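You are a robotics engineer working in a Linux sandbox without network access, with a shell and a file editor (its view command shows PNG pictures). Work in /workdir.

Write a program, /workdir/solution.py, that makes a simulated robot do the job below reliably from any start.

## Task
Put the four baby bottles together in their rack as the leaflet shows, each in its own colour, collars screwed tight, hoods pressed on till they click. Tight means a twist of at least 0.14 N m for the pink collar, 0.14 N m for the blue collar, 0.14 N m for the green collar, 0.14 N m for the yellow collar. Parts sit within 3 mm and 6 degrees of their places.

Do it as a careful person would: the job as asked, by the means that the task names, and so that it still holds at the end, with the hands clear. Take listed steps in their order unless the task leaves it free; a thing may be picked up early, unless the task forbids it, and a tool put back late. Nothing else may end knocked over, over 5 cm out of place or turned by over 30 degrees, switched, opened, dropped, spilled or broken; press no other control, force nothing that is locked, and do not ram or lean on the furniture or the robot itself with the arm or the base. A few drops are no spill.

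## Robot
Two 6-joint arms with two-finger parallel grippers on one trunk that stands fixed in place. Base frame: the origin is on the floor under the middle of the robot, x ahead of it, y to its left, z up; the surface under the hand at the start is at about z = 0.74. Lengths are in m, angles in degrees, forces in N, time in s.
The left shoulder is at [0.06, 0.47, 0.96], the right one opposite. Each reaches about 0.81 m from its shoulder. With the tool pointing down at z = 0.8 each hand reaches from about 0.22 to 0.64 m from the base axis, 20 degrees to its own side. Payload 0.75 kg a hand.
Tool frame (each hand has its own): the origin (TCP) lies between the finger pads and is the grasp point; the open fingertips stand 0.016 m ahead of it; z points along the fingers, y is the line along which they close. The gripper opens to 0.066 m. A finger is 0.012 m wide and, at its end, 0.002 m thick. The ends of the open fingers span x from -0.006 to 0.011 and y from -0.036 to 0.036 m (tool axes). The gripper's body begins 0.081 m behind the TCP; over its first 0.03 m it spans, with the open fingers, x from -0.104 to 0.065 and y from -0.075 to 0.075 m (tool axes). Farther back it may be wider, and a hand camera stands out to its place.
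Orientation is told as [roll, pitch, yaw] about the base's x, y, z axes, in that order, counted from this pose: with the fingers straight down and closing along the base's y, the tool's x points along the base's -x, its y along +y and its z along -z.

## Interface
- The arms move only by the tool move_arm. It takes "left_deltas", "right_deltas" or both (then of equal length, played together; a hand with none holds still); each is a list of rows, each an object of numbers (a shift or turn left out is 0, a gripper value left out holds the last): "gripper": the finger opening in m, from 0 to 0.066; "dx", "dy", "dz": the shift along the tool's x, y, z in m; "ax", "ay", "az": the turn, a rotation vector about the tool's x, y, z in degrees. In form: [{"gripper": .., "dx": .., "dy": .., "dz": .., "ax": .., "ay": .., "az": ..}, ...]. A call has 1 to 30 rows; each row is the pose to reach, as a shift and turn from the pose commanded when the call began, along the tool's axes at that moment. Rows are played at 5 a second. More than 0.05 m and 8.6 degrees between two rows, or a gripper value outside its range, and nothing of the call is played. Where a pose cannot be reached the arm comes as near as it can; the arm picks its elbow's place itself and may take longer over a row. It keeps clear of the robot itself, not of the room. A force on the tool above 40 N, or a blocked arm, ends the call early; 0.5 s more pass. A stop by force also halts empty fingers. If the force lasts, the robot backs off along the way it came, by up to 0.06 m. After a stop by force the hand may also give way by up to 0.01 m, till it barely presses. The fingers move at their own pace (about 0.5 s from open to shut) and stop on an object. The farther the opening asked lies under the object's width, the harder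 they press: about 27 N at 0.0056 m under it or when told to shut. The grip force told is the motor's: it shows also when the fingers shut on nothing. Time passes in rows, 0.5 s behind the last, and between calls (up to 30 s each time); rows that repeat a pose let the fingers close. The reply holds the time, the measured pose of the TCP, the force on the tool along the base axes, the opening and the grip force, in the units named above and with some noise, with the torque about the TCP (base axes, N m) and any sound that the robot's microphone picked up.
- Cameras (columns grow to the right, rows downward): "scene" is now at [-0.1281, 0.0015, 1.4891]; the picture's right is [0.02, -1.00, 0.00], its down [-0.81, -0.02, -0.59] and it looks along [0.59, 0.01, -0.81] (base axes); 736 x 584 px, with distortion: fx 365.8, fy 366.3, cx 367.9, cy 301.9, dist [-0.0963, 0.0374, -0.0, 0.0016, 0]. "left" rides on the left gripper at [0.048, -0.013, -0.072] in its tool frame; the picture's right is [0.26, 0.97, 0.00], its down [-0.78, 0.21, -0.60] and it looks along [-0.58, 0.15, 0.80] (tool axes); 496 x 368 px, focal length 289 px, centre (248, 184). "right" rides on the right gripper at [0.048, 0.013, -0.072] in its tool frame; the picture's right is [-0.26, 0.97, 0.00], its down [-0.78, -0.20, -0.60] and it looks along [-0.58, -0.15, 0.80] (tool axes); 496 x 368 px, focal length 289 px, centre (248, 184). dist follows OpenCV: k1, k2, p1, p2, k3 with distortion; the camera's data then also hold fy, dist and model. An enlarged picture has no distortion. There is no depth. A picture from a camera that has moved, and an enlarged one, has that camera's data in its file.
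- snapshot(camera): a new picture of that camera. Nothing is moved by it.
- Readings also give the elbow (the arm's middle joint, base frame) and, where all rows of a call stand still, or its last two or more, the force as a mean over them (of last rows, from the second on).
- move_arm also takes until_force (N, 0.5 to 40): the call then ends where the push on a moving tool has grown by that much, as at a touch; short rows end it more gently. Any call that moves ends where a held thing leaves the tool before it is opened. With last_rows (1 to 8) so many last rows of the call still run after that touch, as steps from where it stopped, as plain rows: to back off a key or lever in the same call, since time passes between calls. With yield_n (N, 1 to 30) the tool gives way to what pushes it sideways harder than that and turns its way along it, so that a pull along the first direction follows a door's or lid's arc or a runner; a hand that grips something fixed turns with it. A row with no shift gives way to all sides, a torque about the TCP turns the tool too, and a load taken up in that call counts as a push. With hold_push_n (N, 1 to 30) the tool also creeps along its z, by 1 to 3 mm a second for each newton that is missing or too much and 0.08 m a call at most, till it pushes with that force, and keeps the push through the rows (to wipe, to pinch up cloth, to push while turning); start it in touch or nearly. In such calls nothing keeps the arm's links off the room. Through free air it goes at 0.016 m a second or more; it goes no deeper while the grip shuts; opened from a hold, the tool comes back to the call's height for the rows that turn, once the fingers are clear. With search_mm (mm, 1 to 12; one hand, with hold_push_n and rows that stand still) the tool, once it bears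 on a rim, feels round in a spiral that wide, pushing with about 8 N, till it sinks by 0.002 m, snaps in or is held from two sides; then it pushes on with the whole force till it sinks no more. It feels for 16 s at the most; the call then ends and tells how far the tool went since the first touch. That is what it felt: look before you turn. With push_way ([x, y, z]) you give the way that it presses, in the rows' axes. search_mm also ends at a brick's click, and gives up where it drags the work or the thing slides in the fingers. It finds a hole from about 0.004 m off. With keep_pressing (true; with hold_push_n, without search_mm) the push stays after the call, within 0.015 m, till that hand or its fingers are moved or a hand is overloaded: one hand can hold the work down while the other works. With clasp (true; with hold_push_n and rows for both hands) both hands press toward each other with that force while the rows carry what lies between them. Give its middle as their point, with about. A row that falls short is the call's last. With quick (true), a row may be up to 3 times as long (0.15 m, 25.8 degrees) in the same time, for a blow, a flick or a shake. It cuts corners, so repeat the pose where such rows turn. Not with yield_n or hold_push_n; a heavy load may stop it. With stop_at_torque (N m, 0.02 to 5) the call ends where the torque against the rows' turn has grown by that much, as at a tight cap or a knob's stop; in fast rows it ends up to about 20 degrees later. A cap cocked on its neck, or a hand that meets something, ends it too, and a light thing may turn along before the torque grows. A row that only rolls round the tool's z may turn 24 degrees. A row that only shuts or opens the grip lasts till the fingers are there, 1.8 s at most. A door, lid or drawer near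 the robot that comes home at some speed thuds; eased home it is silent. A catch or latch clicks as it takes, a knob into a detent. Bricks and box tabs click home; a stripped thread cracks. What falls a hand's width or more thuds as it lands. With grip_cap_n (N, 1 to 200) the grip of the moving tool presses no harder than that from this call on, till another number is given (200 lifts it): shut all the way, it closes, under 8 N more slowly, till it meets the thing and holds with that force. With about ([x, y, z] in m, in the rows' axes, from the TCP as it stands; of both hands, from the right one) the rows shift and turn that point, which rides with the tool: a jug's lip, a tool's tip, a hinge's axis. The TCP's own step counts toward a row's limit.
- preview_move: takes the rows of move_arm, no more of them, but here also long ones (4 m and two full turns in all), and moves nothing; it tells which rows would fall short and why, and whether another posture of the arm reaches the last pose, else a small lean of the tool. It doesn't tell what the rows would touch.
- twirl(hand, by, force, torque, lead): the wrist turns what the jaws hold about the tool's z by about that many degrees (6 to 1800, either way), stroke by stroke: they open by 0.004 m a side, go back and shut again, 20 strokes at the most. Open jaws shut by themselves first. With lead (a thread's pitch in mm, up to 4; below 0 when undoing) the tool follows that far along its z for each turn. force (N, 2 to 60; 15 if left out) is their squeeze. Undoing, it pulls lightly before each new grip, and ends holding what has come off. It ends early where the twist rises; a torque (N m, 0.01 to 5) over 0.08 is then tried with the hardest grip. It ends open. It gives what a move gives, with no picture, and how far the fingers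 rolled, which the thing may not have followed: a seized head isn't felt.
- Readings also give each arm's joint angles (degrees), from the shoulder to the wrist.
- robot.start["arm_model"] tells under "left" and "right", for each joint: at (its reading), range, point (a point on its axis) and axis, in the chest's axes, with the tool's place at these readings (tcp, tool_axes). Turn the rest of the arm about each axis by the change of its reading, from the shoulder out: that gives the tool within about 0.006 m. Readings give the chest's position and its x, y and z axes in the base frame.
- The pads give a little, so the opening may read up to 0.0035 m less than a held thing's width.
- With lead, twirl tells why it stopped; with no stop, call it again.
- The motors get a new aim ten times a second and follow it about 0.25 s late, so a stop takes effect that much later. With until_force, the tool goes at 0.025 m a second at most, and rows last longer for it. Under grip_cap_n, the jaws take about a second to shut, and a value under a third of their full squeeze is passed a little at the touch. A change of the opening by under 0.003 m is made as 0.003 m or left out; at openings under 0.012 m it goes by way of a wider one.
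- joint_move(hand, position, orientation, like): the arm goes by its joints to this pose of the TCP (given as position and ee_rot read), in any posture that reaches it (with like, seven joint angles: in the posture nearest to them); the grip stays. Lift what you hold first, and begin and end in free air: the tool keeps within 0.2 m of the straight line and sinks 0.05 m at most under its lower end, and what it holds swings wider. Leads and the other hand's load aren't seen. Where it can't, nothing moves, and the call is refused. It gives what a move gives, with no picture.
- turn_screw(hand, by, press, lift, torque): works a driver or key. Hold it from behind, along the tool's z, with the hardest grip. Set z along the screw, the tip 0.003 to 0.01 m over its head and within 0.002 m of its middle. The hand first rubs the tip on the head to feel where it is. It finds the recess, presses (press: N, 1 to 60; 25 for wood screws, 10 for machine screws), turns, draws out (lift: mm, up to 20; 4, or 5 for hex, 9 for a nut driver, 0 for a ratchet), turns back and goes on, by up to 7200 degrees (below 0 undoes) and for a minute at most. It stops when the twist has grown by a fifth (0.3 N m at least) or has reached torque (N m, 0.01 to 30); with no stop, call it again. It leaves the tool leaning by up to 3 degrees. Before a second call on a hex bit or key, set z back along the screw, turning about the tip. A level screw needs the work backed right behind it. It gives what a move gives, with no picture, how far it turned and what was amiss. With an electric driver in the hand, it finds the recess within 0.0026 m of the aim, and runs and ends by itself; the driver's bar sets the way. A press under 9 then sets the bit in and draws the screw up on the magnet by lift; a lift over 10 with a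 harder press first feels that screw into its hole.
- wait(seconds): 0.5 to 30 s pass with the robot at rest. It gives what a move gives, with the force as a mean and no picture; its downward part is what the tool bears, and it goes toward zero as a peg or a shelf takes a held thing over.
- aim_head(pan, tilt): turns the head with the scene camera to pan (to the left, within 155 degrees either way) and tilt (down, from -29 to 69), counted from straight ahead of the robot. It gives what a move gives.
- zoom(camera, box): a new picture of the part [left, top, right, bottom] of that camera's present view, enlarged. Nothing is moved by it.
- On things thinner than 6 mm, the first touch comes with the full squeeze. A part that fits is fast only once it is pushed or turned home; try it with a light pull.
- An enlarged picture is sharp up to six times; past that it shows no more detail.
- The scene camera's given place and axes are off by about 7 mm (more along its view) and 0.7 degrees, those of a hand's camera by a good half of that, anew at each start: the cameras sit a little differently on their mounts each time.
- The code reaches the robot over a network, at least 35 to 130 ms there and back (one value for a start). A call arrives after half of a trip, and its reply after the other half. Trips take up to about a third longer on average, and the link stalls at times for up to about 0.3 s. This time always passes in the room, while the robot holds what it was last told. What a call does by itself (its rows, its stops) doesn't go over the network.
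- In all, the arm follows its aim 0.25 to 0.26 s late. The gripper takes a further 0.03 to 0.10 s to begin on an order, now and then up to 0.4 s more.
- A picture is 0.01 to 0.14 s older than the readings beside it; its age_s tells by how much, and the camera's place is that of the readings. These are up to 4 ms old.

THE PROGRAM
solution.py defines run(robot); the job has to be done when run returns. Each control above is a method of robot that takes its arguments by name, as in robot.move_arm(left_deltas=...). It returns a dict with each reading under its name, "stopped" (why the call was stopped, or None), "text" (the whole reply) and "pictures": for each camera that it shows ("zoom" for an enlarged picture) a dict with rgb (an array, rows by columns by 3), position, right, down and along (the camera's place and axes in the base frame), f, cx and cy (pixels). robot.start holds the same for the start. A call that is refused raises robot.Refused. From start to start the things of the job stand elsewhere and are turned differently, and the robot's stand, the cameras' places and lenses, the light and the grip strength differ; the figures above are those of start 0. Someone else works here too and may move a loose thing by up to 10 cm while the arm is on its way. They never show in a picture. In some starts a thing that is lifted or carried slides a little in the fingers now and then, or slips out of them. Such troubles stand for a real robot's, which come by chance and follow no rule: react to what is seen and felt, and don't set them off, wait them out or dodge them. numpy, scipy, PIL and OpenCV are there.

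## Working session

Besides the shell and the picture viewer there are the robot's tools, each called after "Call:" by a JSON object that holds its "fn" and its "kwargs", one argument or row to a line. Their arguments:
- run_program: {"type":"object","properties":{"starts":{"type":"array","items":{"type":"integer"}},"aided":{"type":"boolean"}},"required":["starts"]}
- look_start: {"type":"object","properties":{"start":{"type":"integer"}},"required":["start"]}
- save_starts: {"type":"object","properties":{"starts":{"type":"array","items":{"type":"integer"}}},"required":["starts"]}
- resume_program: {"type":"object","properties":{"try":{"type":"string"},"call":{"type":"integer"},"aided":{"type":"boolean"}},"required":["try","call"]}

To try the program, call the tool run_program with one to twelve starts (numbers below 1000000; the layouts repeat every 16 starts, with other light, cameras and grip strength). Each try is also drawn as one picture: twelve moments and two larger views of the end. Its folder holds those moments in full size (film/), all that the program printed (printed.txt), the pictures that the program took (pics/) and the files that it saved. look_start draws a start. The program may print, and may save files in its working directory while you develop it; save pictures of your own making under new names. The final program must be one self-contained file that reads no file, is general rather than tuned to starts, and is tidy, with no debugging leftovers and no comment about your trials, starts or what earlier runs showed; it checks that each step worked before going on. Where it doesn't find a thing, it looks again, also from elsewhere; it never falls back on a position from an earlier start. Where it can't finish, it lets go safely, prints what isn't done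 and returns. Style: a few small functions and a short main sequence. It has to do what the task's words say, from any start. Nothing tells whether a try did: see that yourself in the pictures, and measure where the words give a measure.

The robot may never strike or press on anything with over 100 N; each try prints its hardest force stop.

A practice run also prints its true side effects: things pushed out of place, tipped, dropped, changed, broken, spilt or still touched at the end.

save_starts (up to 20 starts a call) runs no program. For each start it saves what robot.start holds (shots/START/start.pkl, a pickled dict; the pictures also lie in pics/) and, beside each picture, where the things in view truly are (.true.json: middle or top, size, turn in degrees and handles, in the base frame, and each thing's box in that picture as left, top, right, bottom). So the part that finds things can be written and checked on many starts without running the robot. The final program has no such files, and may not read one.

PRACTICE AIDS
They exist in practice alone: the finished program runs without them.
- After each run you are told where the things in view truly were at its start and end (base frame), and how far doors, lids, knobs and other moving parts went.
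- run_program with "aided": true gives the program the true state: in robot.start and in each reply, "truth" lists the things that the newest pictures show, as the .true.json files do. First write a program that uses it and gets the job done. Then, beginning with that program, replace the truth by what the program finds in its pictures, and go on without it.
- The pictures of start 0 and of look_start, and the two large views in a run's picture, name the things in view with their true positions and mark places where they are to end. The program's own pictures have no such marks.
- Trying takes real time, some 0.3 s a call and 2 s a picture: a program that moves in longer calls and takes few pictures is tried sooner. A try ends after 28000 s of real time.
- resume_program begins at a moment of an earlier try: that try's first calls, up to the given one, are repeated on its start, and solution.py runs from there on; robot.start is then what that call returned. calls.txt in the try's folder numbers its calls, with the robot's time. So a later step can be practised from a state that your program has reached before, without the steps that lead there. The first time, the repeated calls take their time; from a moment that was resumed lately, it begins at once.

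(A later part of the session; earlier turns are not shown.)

```bash
cd /workdir && cat src/d_arm.py src/g_bench.py
```

```text
# ---------------------------------------------------------------- the arms

class Trouble(Exception):
    """A step did not work."""


JOINTS = [0, 1, 3, 4, 5, 6]
OPEN = 0.066
WRIST = np.array([0, 0, -0.2])
REACH = 0.598
FINGER = np.array([[19, 15, -24], [9.2, 2, 16], [9.2, 0, 16], [-4.2, 0, 16], [-13.5, 3, -24]]) / 1000  # its outline at the tip


class Arm:
    """One arm. Poses are those of the real tool: the readings put right by the arm's calibration."""
    SPREAD = np.r_[2, 2, 2, 3, 3, 2, [3] * 3, [0.3] * 3, [4] * 3, 0.4, 0.4]  # of the errors: joints, camera, shoulder
    STIFFNESS = np.array([4, 4, 4, 2, 2, 2])

    def __init__(self, rig, side):
        self.rig, self.side = rig, side
        start = rig.robot.start
        model, chest = start['arm_model'][side], np.array(start['chest position'])
        self.axes, self.pivots = unit(np.array(model['axis'])[JOINTS]), np.array(model['point'])[JOINTS] + chest
        self.zero, self.limits = np.array(model['at'])[JOINTS], np.array(model['range'])[JOINTS] + [4, -4]
        self.tool = Pose(model['tcp'] + chest, Rotation.from_matrix(np.array(model['tool_axes']).T).as_matrix())
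        self.mount = self.tool.inv() @ told_pose(start['pictures'][side])
        self.shoulder, self.gains = self.pivots[1], white_balance(start['pictures'][side])
        self.errors = np.zeros(17)
        self.q, self.aim, self.strain, self.push = self.zero.copy(), self.zero.copy(), np.zeros(6), 0
        self.held, self.held_width, self.mishaps, self.parked = None, 0., 0, False
        self.seen = None  # the last picture of the held part, and the part as it was then

    def chain(self, q):
        """The tool's pose at these joint angles, and its Jacobian (mm and degrees per degree)."""
        R, t, axes, pivots = np.eye(3), np.zeros(3), [], []
        for axis, pivot, Q in zip(self.axes, self.pivots, turn(self.axes * (q - self.zero)[:, None])):
            axes.append(R @ axis)
            pivots.append(R @ pivot + t)
            R, t = R @ Q, t + R @ (pivot - Q @ pivot)
        pose = Pose(t, R) @ self.tool
        return pose, np.c_[np.radians(np.cross(axes, pose.p - pivots)) * 1000, axes].T

    def real(self, q, errors=None):
        """As chain, with the errors of the joints and of the shoulder's place."""
        errors = self.errors if errors is None else errors
        pose, J = self.chain(q + errors[:6])
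        return pose.turned(turn([*errors[15:], 0]), self.shoulder).shifted(errors[12:15] / 1000), J

    def eye(self, errors=None):
        """The hand camera's pose on the tool."""
        errors = self.errors if errors is None else errors
        return Pose(self.mount.p + errors[6:9] / 1000, turn(errors[9:12]) @ self.mount.R)

    def solve(self, goal, q, model=None):
        """Joint angles near q for the goal, and by how many mm or degrees they miss it."""
        for _ in range(25):
            pose, J = (model or self.real)(q)
            miss = np.r_[(goal.p - pose.p) * 1000, turn_of(goal.R @ pose.R.T)]
            if abs(miss).max() < 0.01:
                break
            step = np.linalg.solve(J.T @ J + 1e-4 * np.eye(6), J.T @ miss)
            q = q + step * min(1, 15 / abs(step).max())
        return q, abs(miss).max()

    def posture(self, goal):
        """Joint angles for the goal with the elbow up and the wrist bent; None if there are none."""
        q = np.array([self.zero[0], 25, 70, 0, 70, 0.])
        q[0] += self.axes[0, 2] * wrap(heading(goal.out(WRIST) - self.shoulder) - heading(self.chain(q)[0].p - self.shoulder))
        pose, J = self.chain(q)
        q[5] = heading(swing(goal.axis, pose.axis) @ goal.R[:, 0] @ pose.R) * (J[3:, 5] @ pose.axis)
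        q, miss = self.solve(goal, q)
        q[5] = wrap(q[5])
        fits = miss < 1 and q[4] > 10 and abs(q[3]) < 125 and (q == np.clip(q, *self.limits.T)).all()
        return q if fits else None

    def stretch(self, pose):
        return norm(pose.out(WRIST) - self.shoulder)

    def within_reach(self, pose):
        """The pose, drawn toward the shoulder as far as it takes to reach it."""
        way = pose.out(WRIST) - self.shoulder
        spare = np.sqrt(max(REACH ** 2 - way[2] ** 2, 0)) - norm(way[:2])
        return pose.shifted(unit(way * [1, 1, 0]) * min(spare, 0))

    def angles(self, told, q):
        """Joint angles that fit a told pose of the tool better than the rounded readings q do."""
        pose, J = self.chain(q)
        miss, w = np.r_[(told.p - pose.p) * 1000, turn_of(told.R @ pose.R.T)], np.array([1, 1, 1, 2, 2, 2])
        return q + np.linalg.solve((J.T * w ** 2) @ J + np.eye(6), J.T @ (miss * w ** 2))

    def read(self, reply):
        R = Rotation.from_euler('xyz', reply[self.side + '_ee_rot'], degrees=True).as_matrix() @ DOWNWARD
        self.q = self.angles(Pose(reply[self.side + '_position'], R), np.array(reply[self.side + '_joint angles'])[JOINTS])
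        self.width, self.force = reply[self.side + '_grip_width'], np.array(reply[self.side + '_force'])
        self.twist = self.pose.R[2] @ R.T @ reply[self.side + '_torque']  # about the true upright

    @property
    def pose(self):
        return self.real(self.q)[0]

    @property
    def load(self):
        """The held part where it is now."""
        return self.held.at(self.pose @ self.held.pose)

    def facing(self, point, tilt=0., yaw=0., roll=0.):
        """A pose at the point, the fingers leaning away from the shoulder by tilt."""
        R = turn(UP * (heading(point - self.shoulder) + yaw)) @ turn([0, -tilt, 0]) @ turn(UP * roll) @ DOWNWARD
        return Pose(point, R)

    def play(self, q):
        """How far each joint's aim has to lie off it to move it backward and forward against friction and weight."""
        lever = -self.chain(q)[1][2, 1]
        return (np.array([-0.16, -1.15 - 0.165 * lever, -0.9, -0.15, -0.18, -0.18]),
                np.array([0.19, 0.35 - 0.062 * lever, 0.05, 0.15, 0.2, 0.18]))

    def line(self, goals, step):
        """Joint angles along straight lines through the goals."""
        path = [self.q]
        for goal in goals:
            first = path[-1]
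            start = self.real(first)[0]
            last = self.posture(goal) if norm(turn_of(goal.R @ start.R.T)) > 20 else None
            last, miss = self.solve(goal, first if last is None else last)
            if miss > 3:
                raise Trouble('a pose is out of reach')
            count = int(max(norm(goal.p - start.p) / step, abs(last - first).max() / 7, norm(turn_of(goal.R @ start.R.T)) / 7)) + 1
            for share in np.arange(1, count + 1) / count:
                q = first + share * (last - first)
                path.append(self.solve(self.within_reach(Pose(start.p + share * (goal.p - start.p), self.real(q)[0].R)), q)[0])

    def follow(self, path, push=0., grip=None, **options):
        """Plays a path of joint angles. Each aim leads its joint by the joint's play and by what it takes
        to push downward with this force, which is eased in."""
        aims, reached, way = [], path[0] + self.strain, np.zeros(6)
        loaded = self.push or push
        while len(aims) < len(path) - 1 or self.push < push:
            q, self.push = path[min(len(aims) + 1, len(path) - 1)], min(self.push + 3, push)
            self.strain = -self.push * np.degrees(self.chain(q)[1][2]) / 1000 / self.STIFFNESS
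            moves = abs(q + self.strain - reached) > [0.03, 0.03, 0.04, 0.1, 0.1, 0.3]
            way, reached = np.where(moves, np.sign(q + self.strain - reached), way), np.where(moves, q + self.strain, reached)
            back, forth = self.play(q)
            lead = (back + forth) / 2 + way * (forth - back) / 2
            aims.append(reached + lead)
        reply = self.play_aims(aims, grip, **options)
        if reply['stopped'] or push > 20 and self.force[2] < 4:  # the robot has dropped its aim
            self.aim, self.strain, self.push = self.q.copy(), np.zeros(6), 0
        elif not loaded:
            slack = self.aim - self.q
            self.aim += np.where(way, 0.5 * (lead - slack), np.clip(slack, back - 0.1, forth + 0.1) - slack)
        if self.held and self.width < 0.5 * self.held_width:
            part, self.held = self.held, None
            raise Trouble(f'the {part} slipped out')
        return reply

    def play_aims(self, aims, grip, **options):
        dense = [self.aim]
        for aim in aims:
            a, b = self.chain(dense[-1])[0], self.chain(aim)[0]
            count = int(max(norm(b.p - a.p) / 0.047, norm(turn_of(b.R @ a.R.T)) / 8.2)) + 1
            dense += list(np.linspace(dense[-1], aim, count + 1)[1:])
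        for first in range(1, len(dense), 30):
            rows, origin = [], self.chain(self.aim)[0].inv()
            for aim in dense[first:first + 30]:
                step = origin @ self.chain(aim)[0]
                rows.append(dict(zip(('dx', 'dy', 'dz', 'ax', 'ay', 'az'), map(float, np.r_[step.p, turn_of(step.R)]))))
            if grip is not None:
                rows = [dict(row, gripper=float(grip)) for row in rows]
            reply = self.rig.call('move_arm', **{self.side + '_deltas': rows}, **options)
            self.aim = aim.copy()
            if reply['stopped']:
                break
        return reply

    def move(self, *goals, step=0.035, **options):
        return self.follow(self.line(goals, step), **options)

    def glide(self, *goals, **options):
        """A move that should touch nothing."""
        if self.move(*goals, **options)['stopped']:
            raise Trouble(f'the {self.side} arm was stopped on its way')

    def settle(self, goal, within=0.001, tries=5, point=np.zeros(3)):
        """Corrects until a point on the tool is this near to where the goal has it."""
        for _ in range(tries):
            if norm(self.pose.out(point) - goal.out(point)) < within:
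                break
            self.glide(goal)

    def grip(self, width, **options):
        return self.rig.call('move_arm', **{self.side + '_deltas': [{'gripper': float(width)}]}, **options)

    def shut(self, force):
        """Shuts the fingers, with each joint's aim in the middle of its play so that the hand keeps still."""
        self.follow([self.q, self.q])
        self.grip(0, grip_cap_n=force)

    def look(self):
        """A picture by the hand camera, with the fingers masked."""
        picture = self.rig.robot.snapshot(camera=self.side)['pictures'][self.side]
        self.q = self.angles(told_pose(picture) @ self.mount.inv(), self.q)
        self.view = view = View(picture, self.pose @ self.eye(), self.gains, self)
        view.q = self.q
        for side in (-1, 1):
            corners = view.pixel(self.pose.out((FINGER + [0, self.width / 2, 0]) * [1, side, 1]))
            corners[[0, -1]] += 8 * (corners[[0, -1]] - corners[[1, -2]])
            cv2.fillPoly(view.clear, [corners.astype(np.int32)], 0)
        return view


class Rig:
    def __init__(self, robot):
        self.robot = robot
        self.left, self.right = self.arms = Arm(self, 'left'), Arm(self, 'right')
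        self.head = robot.start['pictures']['scene']
        self.errors, self.gains, self.clicked = np.zeros(6), white_balance(self.head), False
        self.hear(robot.start)

    def hear(self, reply):
        self.last = reply
        self.clicked |= any(line.startswith('heard') and ('snap' in line or 'click' in line) for line in reply['text'].split('\n'))
        for arm in self.arms:
            arm.read(reply)
        return reply

    def call(self, control, **arguments):
        return self.hear(getattr(self.robot, control)(**arguments))

    def other(self, arm):
        return self.right if arm is self.left else self.left

    def eye(self, errors=None):
        errors = self.errors if errors is None else errors
        return told_pose(self.head) @ Pose(errors[:3] / 1000, turn(errors[3:]))

    def look(self, point, size):
        """An enlarged picture by the head's camera, of this size in m around the point."""
        lens, q = self.head, self.eye().into(point)
        flat, whole = q[:2] / q[2], np.array(lens['rgb'].shape[1::-1])
        flat *= 1 + np.polyval([*lens.get('dist', [0, 0])[1::-1], 0], flat @ flat)
        half = whole / 2 * np.clip(size / q[2] * lens['f'] / whole[1], 1 / 6, 1)
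        centre = np.clip(flat * lens['f'] + [lens['cx'], lens['cy']], half, whole - half)
        box = [int(round(v)) for v in (*(centre - half), *(centre + half))]
        return View(self.robot.zoom(camera='scene', box=box)['pictures']['zoom'], self.eye(), self.gains)


# ---------------------------------------------------------------- what stands where

class Bench:
    """The loose parts, the vent holders, and for each colour the stack that has grown on its ring."""

    def __init__(self, rig):
        self.rig, self.loose, self.holders, self.stacks = rig, [], [], {}
        self.edge, self.askew, self.done, self.surveyed = 0.2, [], set(), 0  # surveyed: the stacks' height by then
        self.missed, self.decoys = [], []  # finds that a closer look did not bear out, once and twice
        self.failed, self.vacant = [], []  # grasps that did not work; spots that parts were taken from

    def carrier(self):
        return next((arm for arm in self.rig.arms if arm.held), None)

    def find(self, kind, colours):
        """The loose parts of this kind that fit one of these stacks; those that sit askew on a stack come first."""
        return [part for part in self.askew or self.loose if part.kind == kind and part.colour in (kind, *colours)]

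    def replace(self, part, found):
        self.loose, self.askew = ([found if other is part else other for other in parts if found or other is not part]
                                  for parts in (self.loose, self.askew))

    def things(self, *but):
        return [t for t in self.loose + self.holders + sum(self.stacks.values(), []) if not any(t is b for b in but)]

    @property
    def span(self):
        return self.edge, self.edge + 0.42

    @property
    def rack(self):
        """The pose of the rack's middle, at the rings' foot."""
        feet = np.array([stack[0].pose.p for stack in self.stacks.values()])
        spokes = (feet - feet.mean(0)) @ [1, 1j, 0]
        return Pose(feet.mean(0), turn(UP * np.angle(-(spokes ** 4).sum(), deg=True) / 4))

    def place_rack(self, pose):
        rack = self.rack
        for colour, stack in self.stacks.items():
            foot = pose.out(np.sign(rack.into(stack[0].pose.p)) * [0.045, 0.045, 0])
            self.stacks[colour] = [part.shifted(foot - stack[0].pose.p) for part in stack]

    def wall(self, part):
        """The x behind which the leaflet may stand."""
        return max(self.edge + 0.35, part.middle[0] + 0.035)

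    def go(self, arm, goal, opening=None):
        park(self.rig.other(arm), self.things())
        travel(arm, goal, self.things(), opening)

    def overview(self):
        for arm in self.rig.arms:
            park(arm, self.things())
        return [self.rig.look(np.array([0.48, y, 0.77]), 0.48) for y in (0.03, 0.36, -0.35)]

    def find_rack(self):
        for _ in range(3):
            view = self.overview()[0]
            rings = find_parts([view], ALL_PARTS[:4], [], (0.25, 0.75))
            if len(rings) == 4 and all(abs(norm(r.middle - np.mean([r.middle for r in rings], 0)) - 0.0636) < 0.008 for r in rings):
                self.stacks = {ring.colour: [ring] for ring in rings}
                return view
        raise Trouble('the rack is not to be seen')

    def follow_rack(self, view):
        """Finds the stacks again if they no longer stand where they stood."""
        parts = sum(self.stacks.values(), [])
        if len(parts) == 4:
            self.find_rack()
        elif seek(view, parts, 0.004)[1] < 0.5:
            shift = seek(view, parts, 0.11)[0]
            for colour, stack in self.stacks.items():
                stack = [part.shifted(shift) for part in stack]
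                shift_more = seek(view, stack, 0.02)[0]
                self.stacks[colour] = [part.shifted(shift_more) for part in stack]
            self.askew = []
        self.place_rack(self.rack)

    def refine_rack(self, view, others=()):
        """Puts the rack's place right from a picture: by little, unless it has clearly moved.
        Gives how many of its parts show."""
        self.place_rack(self.rack.shifted(UP * (RING_FOOT - self.rack.p[2])))
        rack, marks = self.rack, [part for stack in self.stacks.values() for part in stack[:-1][:1] + stack[-1:]]
        found, J, r = sightings(view, marks, 0.014, [*self.things(*marks), *others]), [], []
        for i, place, weight in found:
            turns = np.c_[np.cross(UP, marks[i].middle - rack.p), np.cross(marks[i].middle - view.pose.p, np.eye(3))]
            J.append(weight @ view.pose.R.T @ np.c_[np.eye(3), np.radians(turns) * 1000])
            r.append(weight @ (view.pose.into(marks[i].middle) - place) * 1000)
        wobble = [0.25 if view.arm else 0.02] * 3  # of the camera
        for spread in ([8, 8, 0.6, 4], [1.3, 1.3, 0.6, 0.8]):
            step = robust_step(np.vstack([np.diag(1 / np.array(spread + wobble)), *J]), np.concatenate([np.zeros(7), *r]))
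            if norm(step[:4]) > (7 if view.arm else 0):
                break
        self.place_rack(rack.turned(turn(UP * step[3]), rack.p).shifted(step[:3] / 1000))
        note('refine', None, None, ''.join(marks[i].kind[0] for i, _, _ in found), step)
        return len(found)

    def check_stacks(self, view):
        """Takes parts off the books that no longer show on their stacks."""
        def shows(part):
            return seek(view, [part], 0.008, self.things(part))[1] > 0.55

        doubtful = [stack for stack in self.stacks.values() if len(stack) > 1 and not shows(stack[-1])]
        for stack in doubtful if len(doubtful) < 3 else []:
            while len(stack) > 1 and not shows(stack[-1]):
                note('gone', None, stack[-1])
                self.done.discard(str(stack.pop()))

    def survey(self):
        views, wanted = self.overview(), list(ALL_PARTS)
        self.follow_rack(views[0])
        self.refine_rack(views[0])
        if not self.askew:
            self.check_stacks(views[0])
        known = sum(self.stacks.values(), self.askew)
        for part in known + [arm.held for arm in self.rig.arms if arm.held]:
            wanted.remove((part.kind, part.colour))
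        self.loose = find_parts(views, wanted, known + self.decoys, self.span) + self.askew
        self.holders = [holder for view in views[::2] for holder in find_holders(view, self.span)]
        self.surveyed = min(map(len, self.stacks.values()))
        note('survey', views, self.things(), len(self.loose), 'of', len(wanted), len(self.holders))
        return views


def sightings(view, marks, radius, hiders=()):
    """Where the marks' middles lie in the camera's axes: (index, place, weight matrix) for each clear one."""
    shown = [mark for mark in marks if view.shows(view.pixel(mark.middle), 0)]
    shift = seek(view, shown, radius, hiders)[0] if shown else np.zeros(3)
    marks, found = [mark.shifted(shift) for mark in marks], []
    for index, mark in enumerate(marks):
        if view.shows(view.pixel(mark.middle), 5):
            others = [*hiders, *(m for m in marks if m is not mark)]
            shift, score = seek(view, [mark], 0.002 + radius / 4, others)
            part, share, noise = fit([view], mark.shifted(shift), [10, 10, 10, 0.01, 0.01], others)
            if score > 0.45 and share > 0.55:
                noise = 4 * noise + dict(bottle=1.5, hood=0.8).get(part.kind, 0.3) ** 2 * np.eye(3)
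                found.append((index, view.pose.into(part.middle), np.linalg.cholesky(np.linalg.inv(noise)).T @ view.pose.R))
    return found


def fingertips(arm, views):
    """The upper corners of the open fingers: where they are on the tool, and where its camera shows them."""
    lens, grey, found = views[0].seen_from(arm.eye()), np.sort([view.rgb.max(2) for view in views], 0)[-2].astype(np.uint8), []
    for side in (-1, 1):
        corner = TIP_CORNERS[0] + [0, side * OPEN / 2, 0]
        pixel, *along_edges = lens.pixel(corner + np.array([[0, 0, 0], [-0.01, 0, 0], [0.002, side * 0.004, -0.01]]))
        left, top = (pixel - 35).astype(int)
        dark = cv2.threshold(grey[top:top + 70, left:left + 70], 0, 1, cv2.THRESH_BINARY_INV + cv2.THRESH_OTSU)[1]
        _, labels, boxes, _ = cv2.connectedComponentsWithStats(dark)
        points = np.argwhere(labels == 1 + boxes[1:, 4].argmax())[:, ::-1] + [left, top]
        found.append((corner, points[np.argsort(points @ unit(pixel - along_edges).sum(0))[-2:]].mean(0)))
    return lens, *map(np.array, zip(*found))


def adjust(rig, marks, seen, tips):
    """Finds the errors of the arms and the head, and the marks' places, that explain all sightings."""
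    guess = np.r_[rig.left.errors, rig.right.errors, rig.errors, np.ravel([mark.middle * 1000 for mark in marks])]
    spread = np.r_[Arm.SPREAD, Arm.SPREAD, 5, 5, 12, 0.5, 0.5, 0.5]
    levels = 1000 * np.array([stances(mark.kind, True)[0][1] for mark in marks])
    leeway = np.array([0.5 if mark.kind == 'ring' else 2 for mark in marks])

    def misses(x):
        errors, middles = {rig.left: x[:17], rig.right: x[17:34]}, x[40:].reshape(-1, 3)
        out = [x[:40] / spread, (middles[:, 2] - levels) / leeway, (x[40:] - guess[40:]) / 30]
        for view, found in seen:
            arm = view.arm
            eye = arm.real(view.q, errors[arm])[0] @ arm.eye(errors[arm]) if arm else rig.eye(x[34:40])
            out += [weight @ (eye.into(middles[i] / 1000) - place) * 1000 for i, place, weight in found]
        for arm, (lens, corners, pixels) in tips.items():
            out += list((lens.seen_from(arm.eye(errors[arm])).pixel(corners) - pixels) / 0.7)
        return np.concatenate(out)

    x = guess
    for _ in range(3):
        r = misses(x)
        x = x + robust_step(np.array([misses(x + 0.01 * e) - r for e in np.eye(len(x))]).T / 0.01, r)
    rig.left.errors, rig.right.errors, rig.errors = x[:17], x[17:34], x[34:40]
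    note('adjust', None, None, [len(f) for _, f in seen], np.percentile(abs(misses(x)[40 + 4 * len(marks):]), [50, 90, 100]), x[34:40], misses(x)[-8:] * 0.7)
    return [mark.shifted(middle / 1000 - mark.middle) for mark, middle in zip(marks, x[40:].reshape(-1, 3))]


def calibrate(bench):
    """Looks at the parts from many poses, to learn how far the arms' and cameras' readings are off."""
    rig, views = bench.rig, bench.survey()
    rings = [stack[0] for stack in bench.stacks.values()]
    marks = rings + [part for part in bench.loose if part.kind != 'vent' and part.pose.lean < 1]
    seen = [(view, sightings(view, marks, 0.003)) for view in views]
    rack, tips = bench.rack.p, {}
    for arm in rig.arms:
        own = np.mean([mark.middle for mark in marks if (mark.middle[1] - rack[1]) * arm.shoulder[1] > 0], 0)
        for count, (point, reach, z, tilt, roll) in enumerate((
                (rack, 0.52, 0.95, 0, 0), (rack, 0.58, 0.9, 15, 0), (rack, 0.54, 0.91, 0, 80), (rack, 0.54, 0.91, 0, -80),
                (own, 0.5, 0.94, 0, -90), (own, 0.42, 0.94, 0, 0), (own, 0.5, 0.94, 0, 90), (own, 0.44, 0.93, 25, 0))):
            way = (point - arm.shoulder) * [1, 1, 0]
            point = arm.shoulder * [1, 1, 0] + unit(way) * min(norm(way), reach) + UP * z
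            bench.go(arm, arm.facing(np.minimum(point, [bench.edge + 0.26, 9, 9]), tilt, roll=roll), OPEN)
            view = arm.look()
            seen.append((view, sightings(view, marks, 0.06 if count < 2 else 0.03)))
            note('cal', view, marks, len(seen[-1][1]))
            if count == 7:
                tips[arm] = fingertips(arm, [view for view, _ in seen[-8:]])
            if count in (0, 1, 3, 7):
                marks = adjust(rig, marks, seen, tips)
        if sum(len(found) > 0 for view, found in seen if view.arm is arm) < 5:
            raise Trouble(f'the {arm.side} hand\'s camera makes out too few parts')


def look_round(bench):
    """Finds the rack, the table's edge and the parts, before and after the calibration."""
    rig = bench.rig
    rig.call('aim_head', pan=0, tilt=48)
    rig.head = rig.robot.snapshot(camera='scene')['pictures']['scene']
    for step in (calibrate, Bench.survey):
        view = bench.find_rack()
        middles = np.array([stack[0].middle for stack in bench.stacks.values()])
        bench.edge = table_edge(view, (middles[:, 0].min() - 0.055, middles[:, 1].mean()))
        step(bench)
    bench.edge = max(bench.edge, min(part.middle[0] for part in bench.loose) - 0.1)
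```

```bash
cd /workdir && cat src/a_geom.py src/b_shapes.py src/c_vision.py | cut -c1-220
```

```text
"""Puts four baby bottles together in their rack: bottles, vent tubes, teats, collars, hoods."""
import copy
import itertools
from collections import namedtuple

import cv2
import numpy as np
from scipy.spatial import ConvexHull, cKDTree
from scipy.spatial.transform import Rotation

TABLE = 0.74
UP = np.array([0., 0., 1.])
DOWNWARD = np.diag([-1., 1., -1.])
COLOURS = ('pink', 'blue', 'green', 'yellow')


# ---------------------------------------------------------------- geometry

def turn(vector):
    return Rotation.from_rotvec(vector, degrees=True).as_matrix()


def turn_of(matrix):
    return Rotation.from_matrix(matrix).as_rotvec(degrees=True)


def unit(v):
    return v / np.linalg.norm(v, axis=-1, keepdims=True)


def norm(v):
    return float(np.linalg.norm(v))


def heading(v):
    return float(np.degrees(np.arctan2(v[1], v[0])))


def wrap(angle):
    return (angle + 180) % 360 - 180


def swing(a, b):
    """The shortest turn that takes direction a to direction b."""
    c = np.cross(a, b)
    return turn(c / max(norm(c), 1e-12) * np.degrees(np.arctan2(norm(c), a @ b)))


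class Pose:
    def __init__(self, p, R=np.eye(3)):
        self.p, self.R = np.array(p, float), R

    def __matmul__(self, other):
        return Pose(self.out(other.p), self.R @ other.R)

    def inv(self):
        return Pose(-self.p @ self.R, self.R.T)

    def out(self, points):
        return points @ self.R.T + self.p

    def into(self, points):
        return (points - self.p) @ self.R

    def shifted(self, by):
        return Pose(self.p + by, self.R)

    def turned(self, Q, about):
        return Pose(about + Q @ (self.p - about), Q @ self.R)

    @property
    def axis(self):
        return self.R[:, 2]

    @property
    def lean(self):
        return float(np.degrees(np.arccos(np.clip(self.R[2, 2], -1, 1))))


class Shape:
    """A solid of revolution, given by its profile (r, z) in mm, anticlockwise."""
    CELL = 0.0002

    def __init__(self, profile):
        self.points = p = np.array(profile, float) / 1000
        self.steps = np.roll(p, -1, 0) - p
        self.normals = unit(self.steps[:, ::-1] * [1, -1])
        self.radius, self.height = p.max(0)
        self.middle = UP * self.height / 2
        self.bound = np.hypot(p[:, 0], p[:, 1] - self.height / 2).max()
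        self.skin = np.vstack([np.linspace(a, a + step, int(abs(step[1]) / 0.012) + 1, endpoint=False)
                               for a, step in zip(p, self.steps) if a[0] > 0])
        cells = p / self.CELL + [-0.5, 1.5]
        self.mask = np.zeros(cells.max(0)[::-1].astype(int) + 4, np.uint8)
        cv2.fillPoly(self.mask, [np.round(cells * 16).astype(np.int32)], 1, shift=4)

    def rests(self):
        """The ways it can lie on a flat top, upright first: the lean of its axis and the height of its middle."""
        hull = ConvexHull(np.vstack([self.points, self.points * [-1, 1]]) - [0, self.height / 2])
        lengths = np.linalg.norm(np.diff(hull.points[hull.simplices], axis=1)[:, 0], axis=1)
        return [(0., self.height / 2)] + [(np.degrees(np.arccos(-nz)), -depth) for (nr, nz, depth), length
                                          in zip(hull.equations, lengths) if nr > -0.01 and nz > -0.9 and length > 0.013]

    def inside(self, q):
        i = np.clip((q[..., 2] / self.CELL + 2).astype(int), 0, self.mask.shape[0] - 1)
        j = np.minimum((np.hypot(q[..., 0], q[..., 1]) / self.CELL).astype(int), self.mask.shape[1] - 1)
        return self.mask[i, j] > 0

    def hits(self, eye, points):
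        """How far from the eye the rays through the points first meet the solid (inf if never)."""
        rays = unit(points - eye)
        nearest = rays @ (self.middle - eye)
        near = np.linalg.norm(eye + rays * nearest[:, None] - self.middle, axis=1) < self.bound
        t = nearest[near, None] + np.arange(-self.bound, self.bound, 0.0008)
        far = np.full(len(points), np.inf)
        far[near] = np.where(self.inside(eye + rays[near, None] * t[..., None]), t, np.inf).min(1, initial=np.inf)
        return far

    def contour(self, eye, gap):
        """Points where the line of sight grazes the surface, with their outward normals."""
        rho, found = np.hypot(*eye[:2]) + 1e-9, []
        for i, ((r, z), n, step) in enumerate(zip(self.points, self.normals, self.steps)):
            m = self.normals[i - 1]
            if r > 0 and m[0] * n[1] > m[1] * n[0]:
                a = np.linspace(-np.pi, np.pi, int(2 * np.pi * r / gap) + 2, endpoint=False)
                g, h = (v[0] * (rho * np.cos(a) - r) + v[1] * (eye[2] - z) for v in (m, n))
                k = g * h < 0
                blend = unit(abs(h[k, None]) * m + abs(g[k, None]) * n)
                found.append(np.c_[np.tile([r, z], (k.sum(), 1)), a[k], blend])
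            side = n[0] * r - n[1] * (eye[2] - z)
            if abs(side) < abs(n[0]) * rho and r + step[0] / 2 > 0:
                count, a = int(norm(step) / gap) + 1, np.arccos(side / (n[0] * rho))
                line = self.points[i] + np.outer((np.arange(count) + 0.5) / count, step)
                found += [np.c_[line, np.tile([b, *n], (count, 1))] for b in (a, -a)]
        r, z, a, nr, nz = np.vstack(found).T
        c, s = np.cos(a + np.arctan2(eye[1], eye[0])), np.sin(a + np.arctan2(eye[1], eye[0]))
        return np.c_[r * c, r * s, z], np.c_[nr * c, nr * s, nz]


SHAPES = dict(
    holder=Shape([(0, 0), (7.5, 0), (7.5, 50), (0, 50)]),
    ring=Shape([(26.6, 0), (31.2, 0), (31.2, 19.5), (27.9, 19.5), (26.6, 17.6)]),
    bottle=Shape([(0, 0), (24, 0), (25.5, 3), (25.5, 56), (26, 56), (26, 70), (23.8, 75), (18.8, 82.8), (18.8, 98), (0, 98)]),
    vent=Shape([(0, 0), (2.8, 0), (3.8, 1.5), (3.8, 38), (12.8, 38), (15.8, 40.4), (15.8, 42.7), (18.5, 42.7), (18.5, 45),
                (7.2, 45), (7.2, 54.5), (5.8, 56), (0, 56)]),
    teat=Shape([(0, 0), (18.3, 0), (18.3, 2.6), (14.8, 2.6), (14.8, 12.3), (11.5, 17), (6, 24.5), (5.1, 31.5), (6, 38),
                (4.2, 41), (2.5, 42), (0, 42)]),
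    collar=Shape([(20, 0), (26, 0), (26, 13.5), (22.3, 13.5), (22.3, 19), (15.8, 19), (15.8, 16.3), (20, 16.3)]),
    hood=Shape([(0, 0), (26, 0), (23.8, 41), (22.2, 45.8), (19.3, 48.8), (16, 50), (0, 50)]))
VENT_STEM = 0.036


class Part:
    def __init__(self, kind, colour, pose, squash=1.):
        self.kind, self.colour, self.pose, self.shape, self.squash = kind, colour, pose, SHAPES[kind], squash

    def __str__(self):
        return self.kind if self.kind == self.colour else f'{self.colour} {self.kind}'

    def at(self, pose):
        return Part(self.kind, self.colour, pose, self.squash)

    def shifted(self, by):
        return self.at(self.pose.shifted(by))

    @property
    def middle(self):
        return self.pose.out(self.shape.middle)

    @property
    def bulk(self):
        """The middle of what shows most of it."""
        return self.pose.out(UP * 0.044) if self.kind == 'vent' else self.middle

    @property
    def in_holder(self):
        return self.kind == 'vent' and self.pose.lean < 20 and 0.009 < self.pose.p[2] - TABLE < 0.025

    def columns(self):
        """Upright cylinders that enclose the part: x, y, radius, top."""
        r, z = self.shape.skin.T
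        centres = self.pose.out(np.outer(z, UP))
        return np.c_[centres[:, :2], r, centres[:, 2] + r * norm(self.pose.axis[:2])]

    def hits(self, eye, points):
        return self.shape.hits(self.pose.into(eye) / self.squash, self.pose.into(points) / self.squash)

    def outline(self, eye, others=(), gap=0.002):
        """The stretch of the part's outline that shows against another colour, with its normals."""
        points, normals = self.shape.contour(self.pose.into(eye) / self.squash, gap)
        shown = (points[:, 2] > VENT_STEM) | (not self.in_holder)
        points, normals = self.pose.out(points[shown] * self.squash), normals[shown] @ self.pose.R.T
        beside, far = points + normals * 0.0006, np.linalg.norm(points - eye, axis=1)
        free = np.isinf(self.hits(eye, beside))
        for other in others:
            if norm(np.cross(unit(self.middle - eye), other.middle - eye)) < 2 * self.shape.bound + other.shape.bound:
                free &= other.hits(eye, beside) > (1e3 if alike(other.colour, self.colour) else far)
        return points[free], normals[free]


# ---------------------------------------------------------------- pictures

TINTS = dict(pink=(5, 15, 0.3), blue=(-118, 10, 0.33), green=(147, 20, 0.3), yellow=(82, 5, 0.42),
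             vent=(-67, 10, 0.3), teat=(68, 5, 0.42))  # hue, its leeway, full strength
PALE = np.array([0.012, 0.012, -0.024])  # pale things are a little warm on the whole
TINT_AXES = np.array([[1, 1], [-1, 1], [0, -2]]) / np.sqrt([2, 6])


def tint(rgb):
    """A colour without its brightness, as a point in a plane with grey at the origin."""
    return np.log(rgb + np.float32(12)) @ TINT_AXES.astype(np.float32)


def likeness(rgb, colour):
    """How much each pixel has this part colour: 1 for the colour, 0 for grey, less for other colours."""
    (hue, leeway, full), (u, v) = TINTS[colour], np.moveaxis(tint(rgb), -1, 0)
    off = np.radians(np.maximum(abs(wrap(np.degrees(np.arctan2(v, u)) - hue)) - leeway, 0))
    like = np.minimum(np.hypot(u, v) / full, 1) * (np.cos(off) - 1.5 * np.sin(off))
    return np.maximum(like, -0.3) * np.clip(rgb.max(-1) / 20 - 1.5, 0, 1)


def alike(colour, other):
    return colour in TINTS and other in TINTS and abs(TINTS[colour][0] - TINTS[other][0]) < 20


def is_gripper(rgb):
    return (rgb.max(-1) < 70) & (np.linalg.norm(tint(rgb), axis=-1) < 0.18)


def white_balance(picture):
    """The gains that take a camera's colour cast off the pale things in its picture."""
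    rgb = cv2.blur(picture['rgb'].astype(np.float32), (5, 5))
    logs = np.log(rgb[(rgb.min(-1) > 70) & (rgb.max(-1) < 250) & (np.linalg.norm(tint(rgb), axis=-1) < 0.25)])
    cast = np.percentile(logs.T - logs.mean(1), [8, 92], axis=1).mean(0) if len(logs) > 5000 else PALE
    return np.exp(PALE - cast)


def told_pose(picture):
    u, _, v = np.linalg.svd(np.array([picture['right'], picture['down'], picture['along']]).T)
    return Pose(picture['position'], u @ v)


class View:
    """A picture with the pose of its camera."""

    def __init__(self, picture, pose, gains, arm=None):
        self.rgb, self.pose, self.arm = np.minimum(picture['rgb'] * gains, 255).astype(np.float32), pose, arm
        self.f, self.centre = picture['f'], np.array([picture['cx'], picture['cy']]) - 0.5
        self.size, self.maps = np.array(self.rgb.shape[1::-1]), {}
        self.smooth = cv2.GaussianBlur(self.rgb, (0, 0), 0.8)
        self.clear = np.pad(~is_gripper(self.smooth)[2:-2, 2:-2], 2).astype(np.float32)

    def seen_from(self, pose):
        view = copy.copy(self)
        view.pose = pose
        return view

    def pixel(self, points):
        q = self.pose.into(points)
        return q[..., :2] / np.maximum(q[..., 2:], 1e-3) * self.f + self.centre

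    def on_level(self, pixels, z):
        rays = np.c_[(pixels - self.centre) / self.f, np.ones(len(pixels))] @ self.pose.R.T
        return self.pose.p + rays * (z - self.pose.p[2]) / np.minimum(rays[:, 2:], -1e-3)

    def shows(self, pixels, margin=3):
        return ((pixels > margin) & (pixels < self.size - margin - 1)).all(-1)

    def sees(self, pixels):
        """Which pixels are in the picture and not on a gripper."""
        return sample(self.clear, pixels) > 0.5

    def scale(self, point):
        """Pixels per metre at this point."""
        return self.f / max(self.pose.into(point)[2], 0.02)

    def like(self, colour):
        if colour not in self.maps:
            self.maps[colour] = likeness(self.smooth, colour)
        return self.maps[colour]

    def grain(self):
        """At each pixel, the direction of the edge there (its angle doubled), weighted by how clear it is."""
        across, down = (cv2.Sobel(np.log(self.smooth + 12), -1, i, 1 - i) for i in (1, 0))
        edge = ((across + 1j * down) ** 2).sum(2)
        edge *= cv2.erode(self.clear, np.ones((7, 7))) / (abs(edge) + 0.03)
        return np.dstack([edge.real, edge.imag])

    def edges(self, colour, points, normals, reach):
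        """Seeks a colour's border across an outline. Gives the outline points with the borders found."""
        pixels = self.pixel(points)
        across = unit(self.pixel(points + normals * 1e-4) - pixels + 1e-9)
        t = np.arange(-reach - 4, reach + 4.1, 0.5)
        lines = pixels[:, None] + across[:, None] * t[:, None]
        rgb = np.mean([sample(self.rgb, lines + k * across[:, None, ::-1] * [-1, 1]) for k in (-1, 0, 1)], 0)
        like = likeness(rgb, colour)
        contrast = np.linalg.norm(rgb[:, 10:-6] - rgb[:, 6:-10], axis=2)
        drop = (like[:, :-16] + like[:, 3:-13] - like[:, 16:] - like[:, 13:-3]) / 2
        clear = self.sees(lines)
        drop *= clear[:, 16:] & clear[:, :-16]
        rows, last = np.arange(len(points)), contrast.shape[1] - 2
        j = np.clip((drop * contrast).argmax(1), 1, last)
        for _ in range(2):
            j = np.clip(j + np.argmax([contrast[rows, j + k] for k in (-1, 0, 1)], 0) - 1, 1, last)
        a, b, c = (contrast[rows, j + k] for k in (-1, 0, 1))
        offset = t[8:-8][j] + 0.5 * np.clip((a - c) / (2 * (a - 2 * b + c) - 1e-4), -1, 1)
        found = pixels + across * offset[:, None]
        good = (drop[rows, j] > 0.2) & (b > 8) & self.shows(found)
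        return points[good], found[good], across[good]


def sample(image, pixels):
    grid = np.clip(pixels, -1e4, 1e4).astype(np.float32)
    return cv2.remap(image, grid[..., 0], grid[..., 1], cv2.INTER_LINEAR, borderMode=cv2.BORDER_REPLICATE)


def match(view, part, shifts, others=()):
    """From 0 to 1, for each shift of the part: its colour lies inside of its outline and not outside."""
    points, normals = part.outline(view.pose.p, others, gap=0.004)
    if len(points) < 6:
        return np.zeros(len(shifts))
    margin = max(0.002, 2 / view.scale(part.middle))
    inner, outer = (view.pixel(points + side * normals + shifts[:, None]) for side in (-margin, margin))
    seen = view.sees(inner) & view.sees(outer)
    inner, outer = sample(view.like(part.colour), inner), sample(view.like(part.colour), outer)
    gain = np.clip((inner - outer) / 0.4, -0.5, 1) * np.clip(inner / 0.4 + 0.3, 0, 1)
    return (gain * seen).sum(1) / np.maximum(seen.sum(1), 0.7 * len(points))


def seek(view, parts, radius, others=(), plane=np.eye(3)[:2]):
    """The shift of the parts within a radius, level or in a plane, that matches best, and how well."""
    shift = np.zeros(3)
    for span, count in ((radius, min(int(radius / 0.002) + 1, 24)), (0.003, 3)):
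        steps = np.linspace(-span, span, 2 * count + 1)
        shifts = np.array(list(itertools.product(steps, steps))) @ plane
        scores = np.mean([match(view, part.shifted(shift), shifts,
                                [*others, *(p.shifted(shift) for p in parts if p is not part)]) for part in parts], 0)
        shift = shift + shifts[scores.argmax()]
    return shift, scores.max()


def track(before, was, view, part, pivot):
    """The part, shifted and tipped about the pivot till the edges that it had in an earlier picture recur best."""
    steps, eye = np.linspace(-1, 1, 110) * was.shape.bound, before.pose.p
    through = was.middle + np.array(list(itertools.product(steps, steps))) @ before.pose.R.T[:2]
    old, far = sample(before.grain(), before.pixel(through)[None])[0], was.hits(eye, through)
    chosen = (far < 1) & (np.linalg.norm(old, axis=1) > 0.25)
    if chosen.sum() < 30:
        return part
    points = was.pose.into(eye + unit(through[chosen] - eye) * far[chosen, None]) - part.pose.into(pivot)
    spread = np.array([4, 0.8, 4, 1.5, 9])  # mm along the part's axes and degrees of lean
    best, grain, dice = np.zeros((1, 5)), view.grain(), np.random.default_rng(0)
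    for size in (1.2, 0.7, 0.45, 0.3, 0.2, 0.12, 0.07, 0.03):
        tries = np.vstack([np.zeros(5), best, np.resize(best, (500, 5)) + size * spread * dice.normal(size=(500, 5))])
        moved = points @ turn(np.c_[tries[:, 3:], 0 * tries[:, 0]]).transpose(0, 2, 1) + tries[:, None, :3] / 1000
        new = sample(cv2.GaussianBlur(grain, (0, 0), 4 * size), view.pixel(pivot + moved @ part.pose.R.T))
        scores = (new * old[chosen]).sum((1, 2)) / (1 + 0.03 * np.linalg.norm(tries / spread, axis=1))
        best = tries[np.argsort(-scores)[:8]]
    step = best[0] * (scores[0] < 0.92 * scores.max())
    note('track', None, None, best[0], round(scores.max() / (old[chosen] ** 2).sum(), 2), round(scores[0] / scores.max(), 2), 'MOVED' * int(step.any()))
    return part.at(part.pose.turned(turn(part.pose.R[:, :2] @ step[3:]), pivot).shifted(part.pose.R @ step[:3] / 1000))


def robust_step(J, r):
    """The step that brings the misses r down, with little heed to the wild ones."""
    step = np.zeros(J.shape[1])
    for _ in range(6):
        w = (1 + ((r + J @ step) / 1.5) ** 2) ** -0.5
        step = -np.linalg.solve((J.T * w) @ J, (J.T * w) @ r)
    return step


def fit(views, part, spread, others=(), reaches=(4, 2.5, 1.5, 1.5), prior=None, axes=np.eye(3)):
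    """Fits the part's outline, which may show a little wide or narrow, to the pictures. Spread: how far off its
    pose may be, as mm along the axes and degrees of lean. Gives the part, the share of its outline that fits,
    and the covariance of its place."""
    prior = prior or part
    weight, x = 1 / np.square([*spread, 0.4 if part.kind in ('bottle', 'hood') else 0.2]), np.zeros(6)
    x[:3], x[3:5] = (part.middle - prior.middle) @ axes * 1000, (turn_of(part.pose.R @ prior.pose.R.T) @ prior.pose.R)[:2]

    def posed(y):
        return prior.pose.turned(turn(prior.pose.R[:, :2] @ y[3:5]), prior.middle).shifted(axes @ y[:3] / 1000)

    for reach in reaches:
        found, expected = [], 0
        for view in views:
            points, normals = part.outline(view.pose.p, others, gap=0.0015)
            if len(points):
                mm = view.scale(part.middle) / 1000
                expected += view.sees(view.pixel(points + normals * 0.001)[None]).sum()
                points, pixels, across = view.edges(part.colour, points, normals, max(2, round(reach * mm)))
                found.append((view, mm, part.pose.into(points), pixels, across))
        if sum(len(f[2]) for f in found) < 12:
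            return part, 0., np.diag(1 / weight[:3])

        def misses(y):
            pose = posed(y)
            return np.concatenate([(((view.pixel(pose.out(points)) - pixels) * across).sum(1) + y[5] * mm) / max(mm, 1.5) / 0.3
                                   for view, mm, points, pixels, across in found])

        for _ in range(4):
            r = misses(x)
            J = np.array([misses(x + 0.01 * e) - r for e in np.eye(6)]).T / 0.01
            w = 0.25 / (1 + (r / reach) ** 2)
            information = (J.T * w) @ J + np.diag(weight)
            x = x - np.linalg.solve(information, (J.T * w) @ r + weight * x)
        part = part.at(posed(x))
    return part, min(1., (abs(misses(x)) < 2.5).sum() / max(expected, 30)), np.linalg.inv(information)[:3, :3]
```

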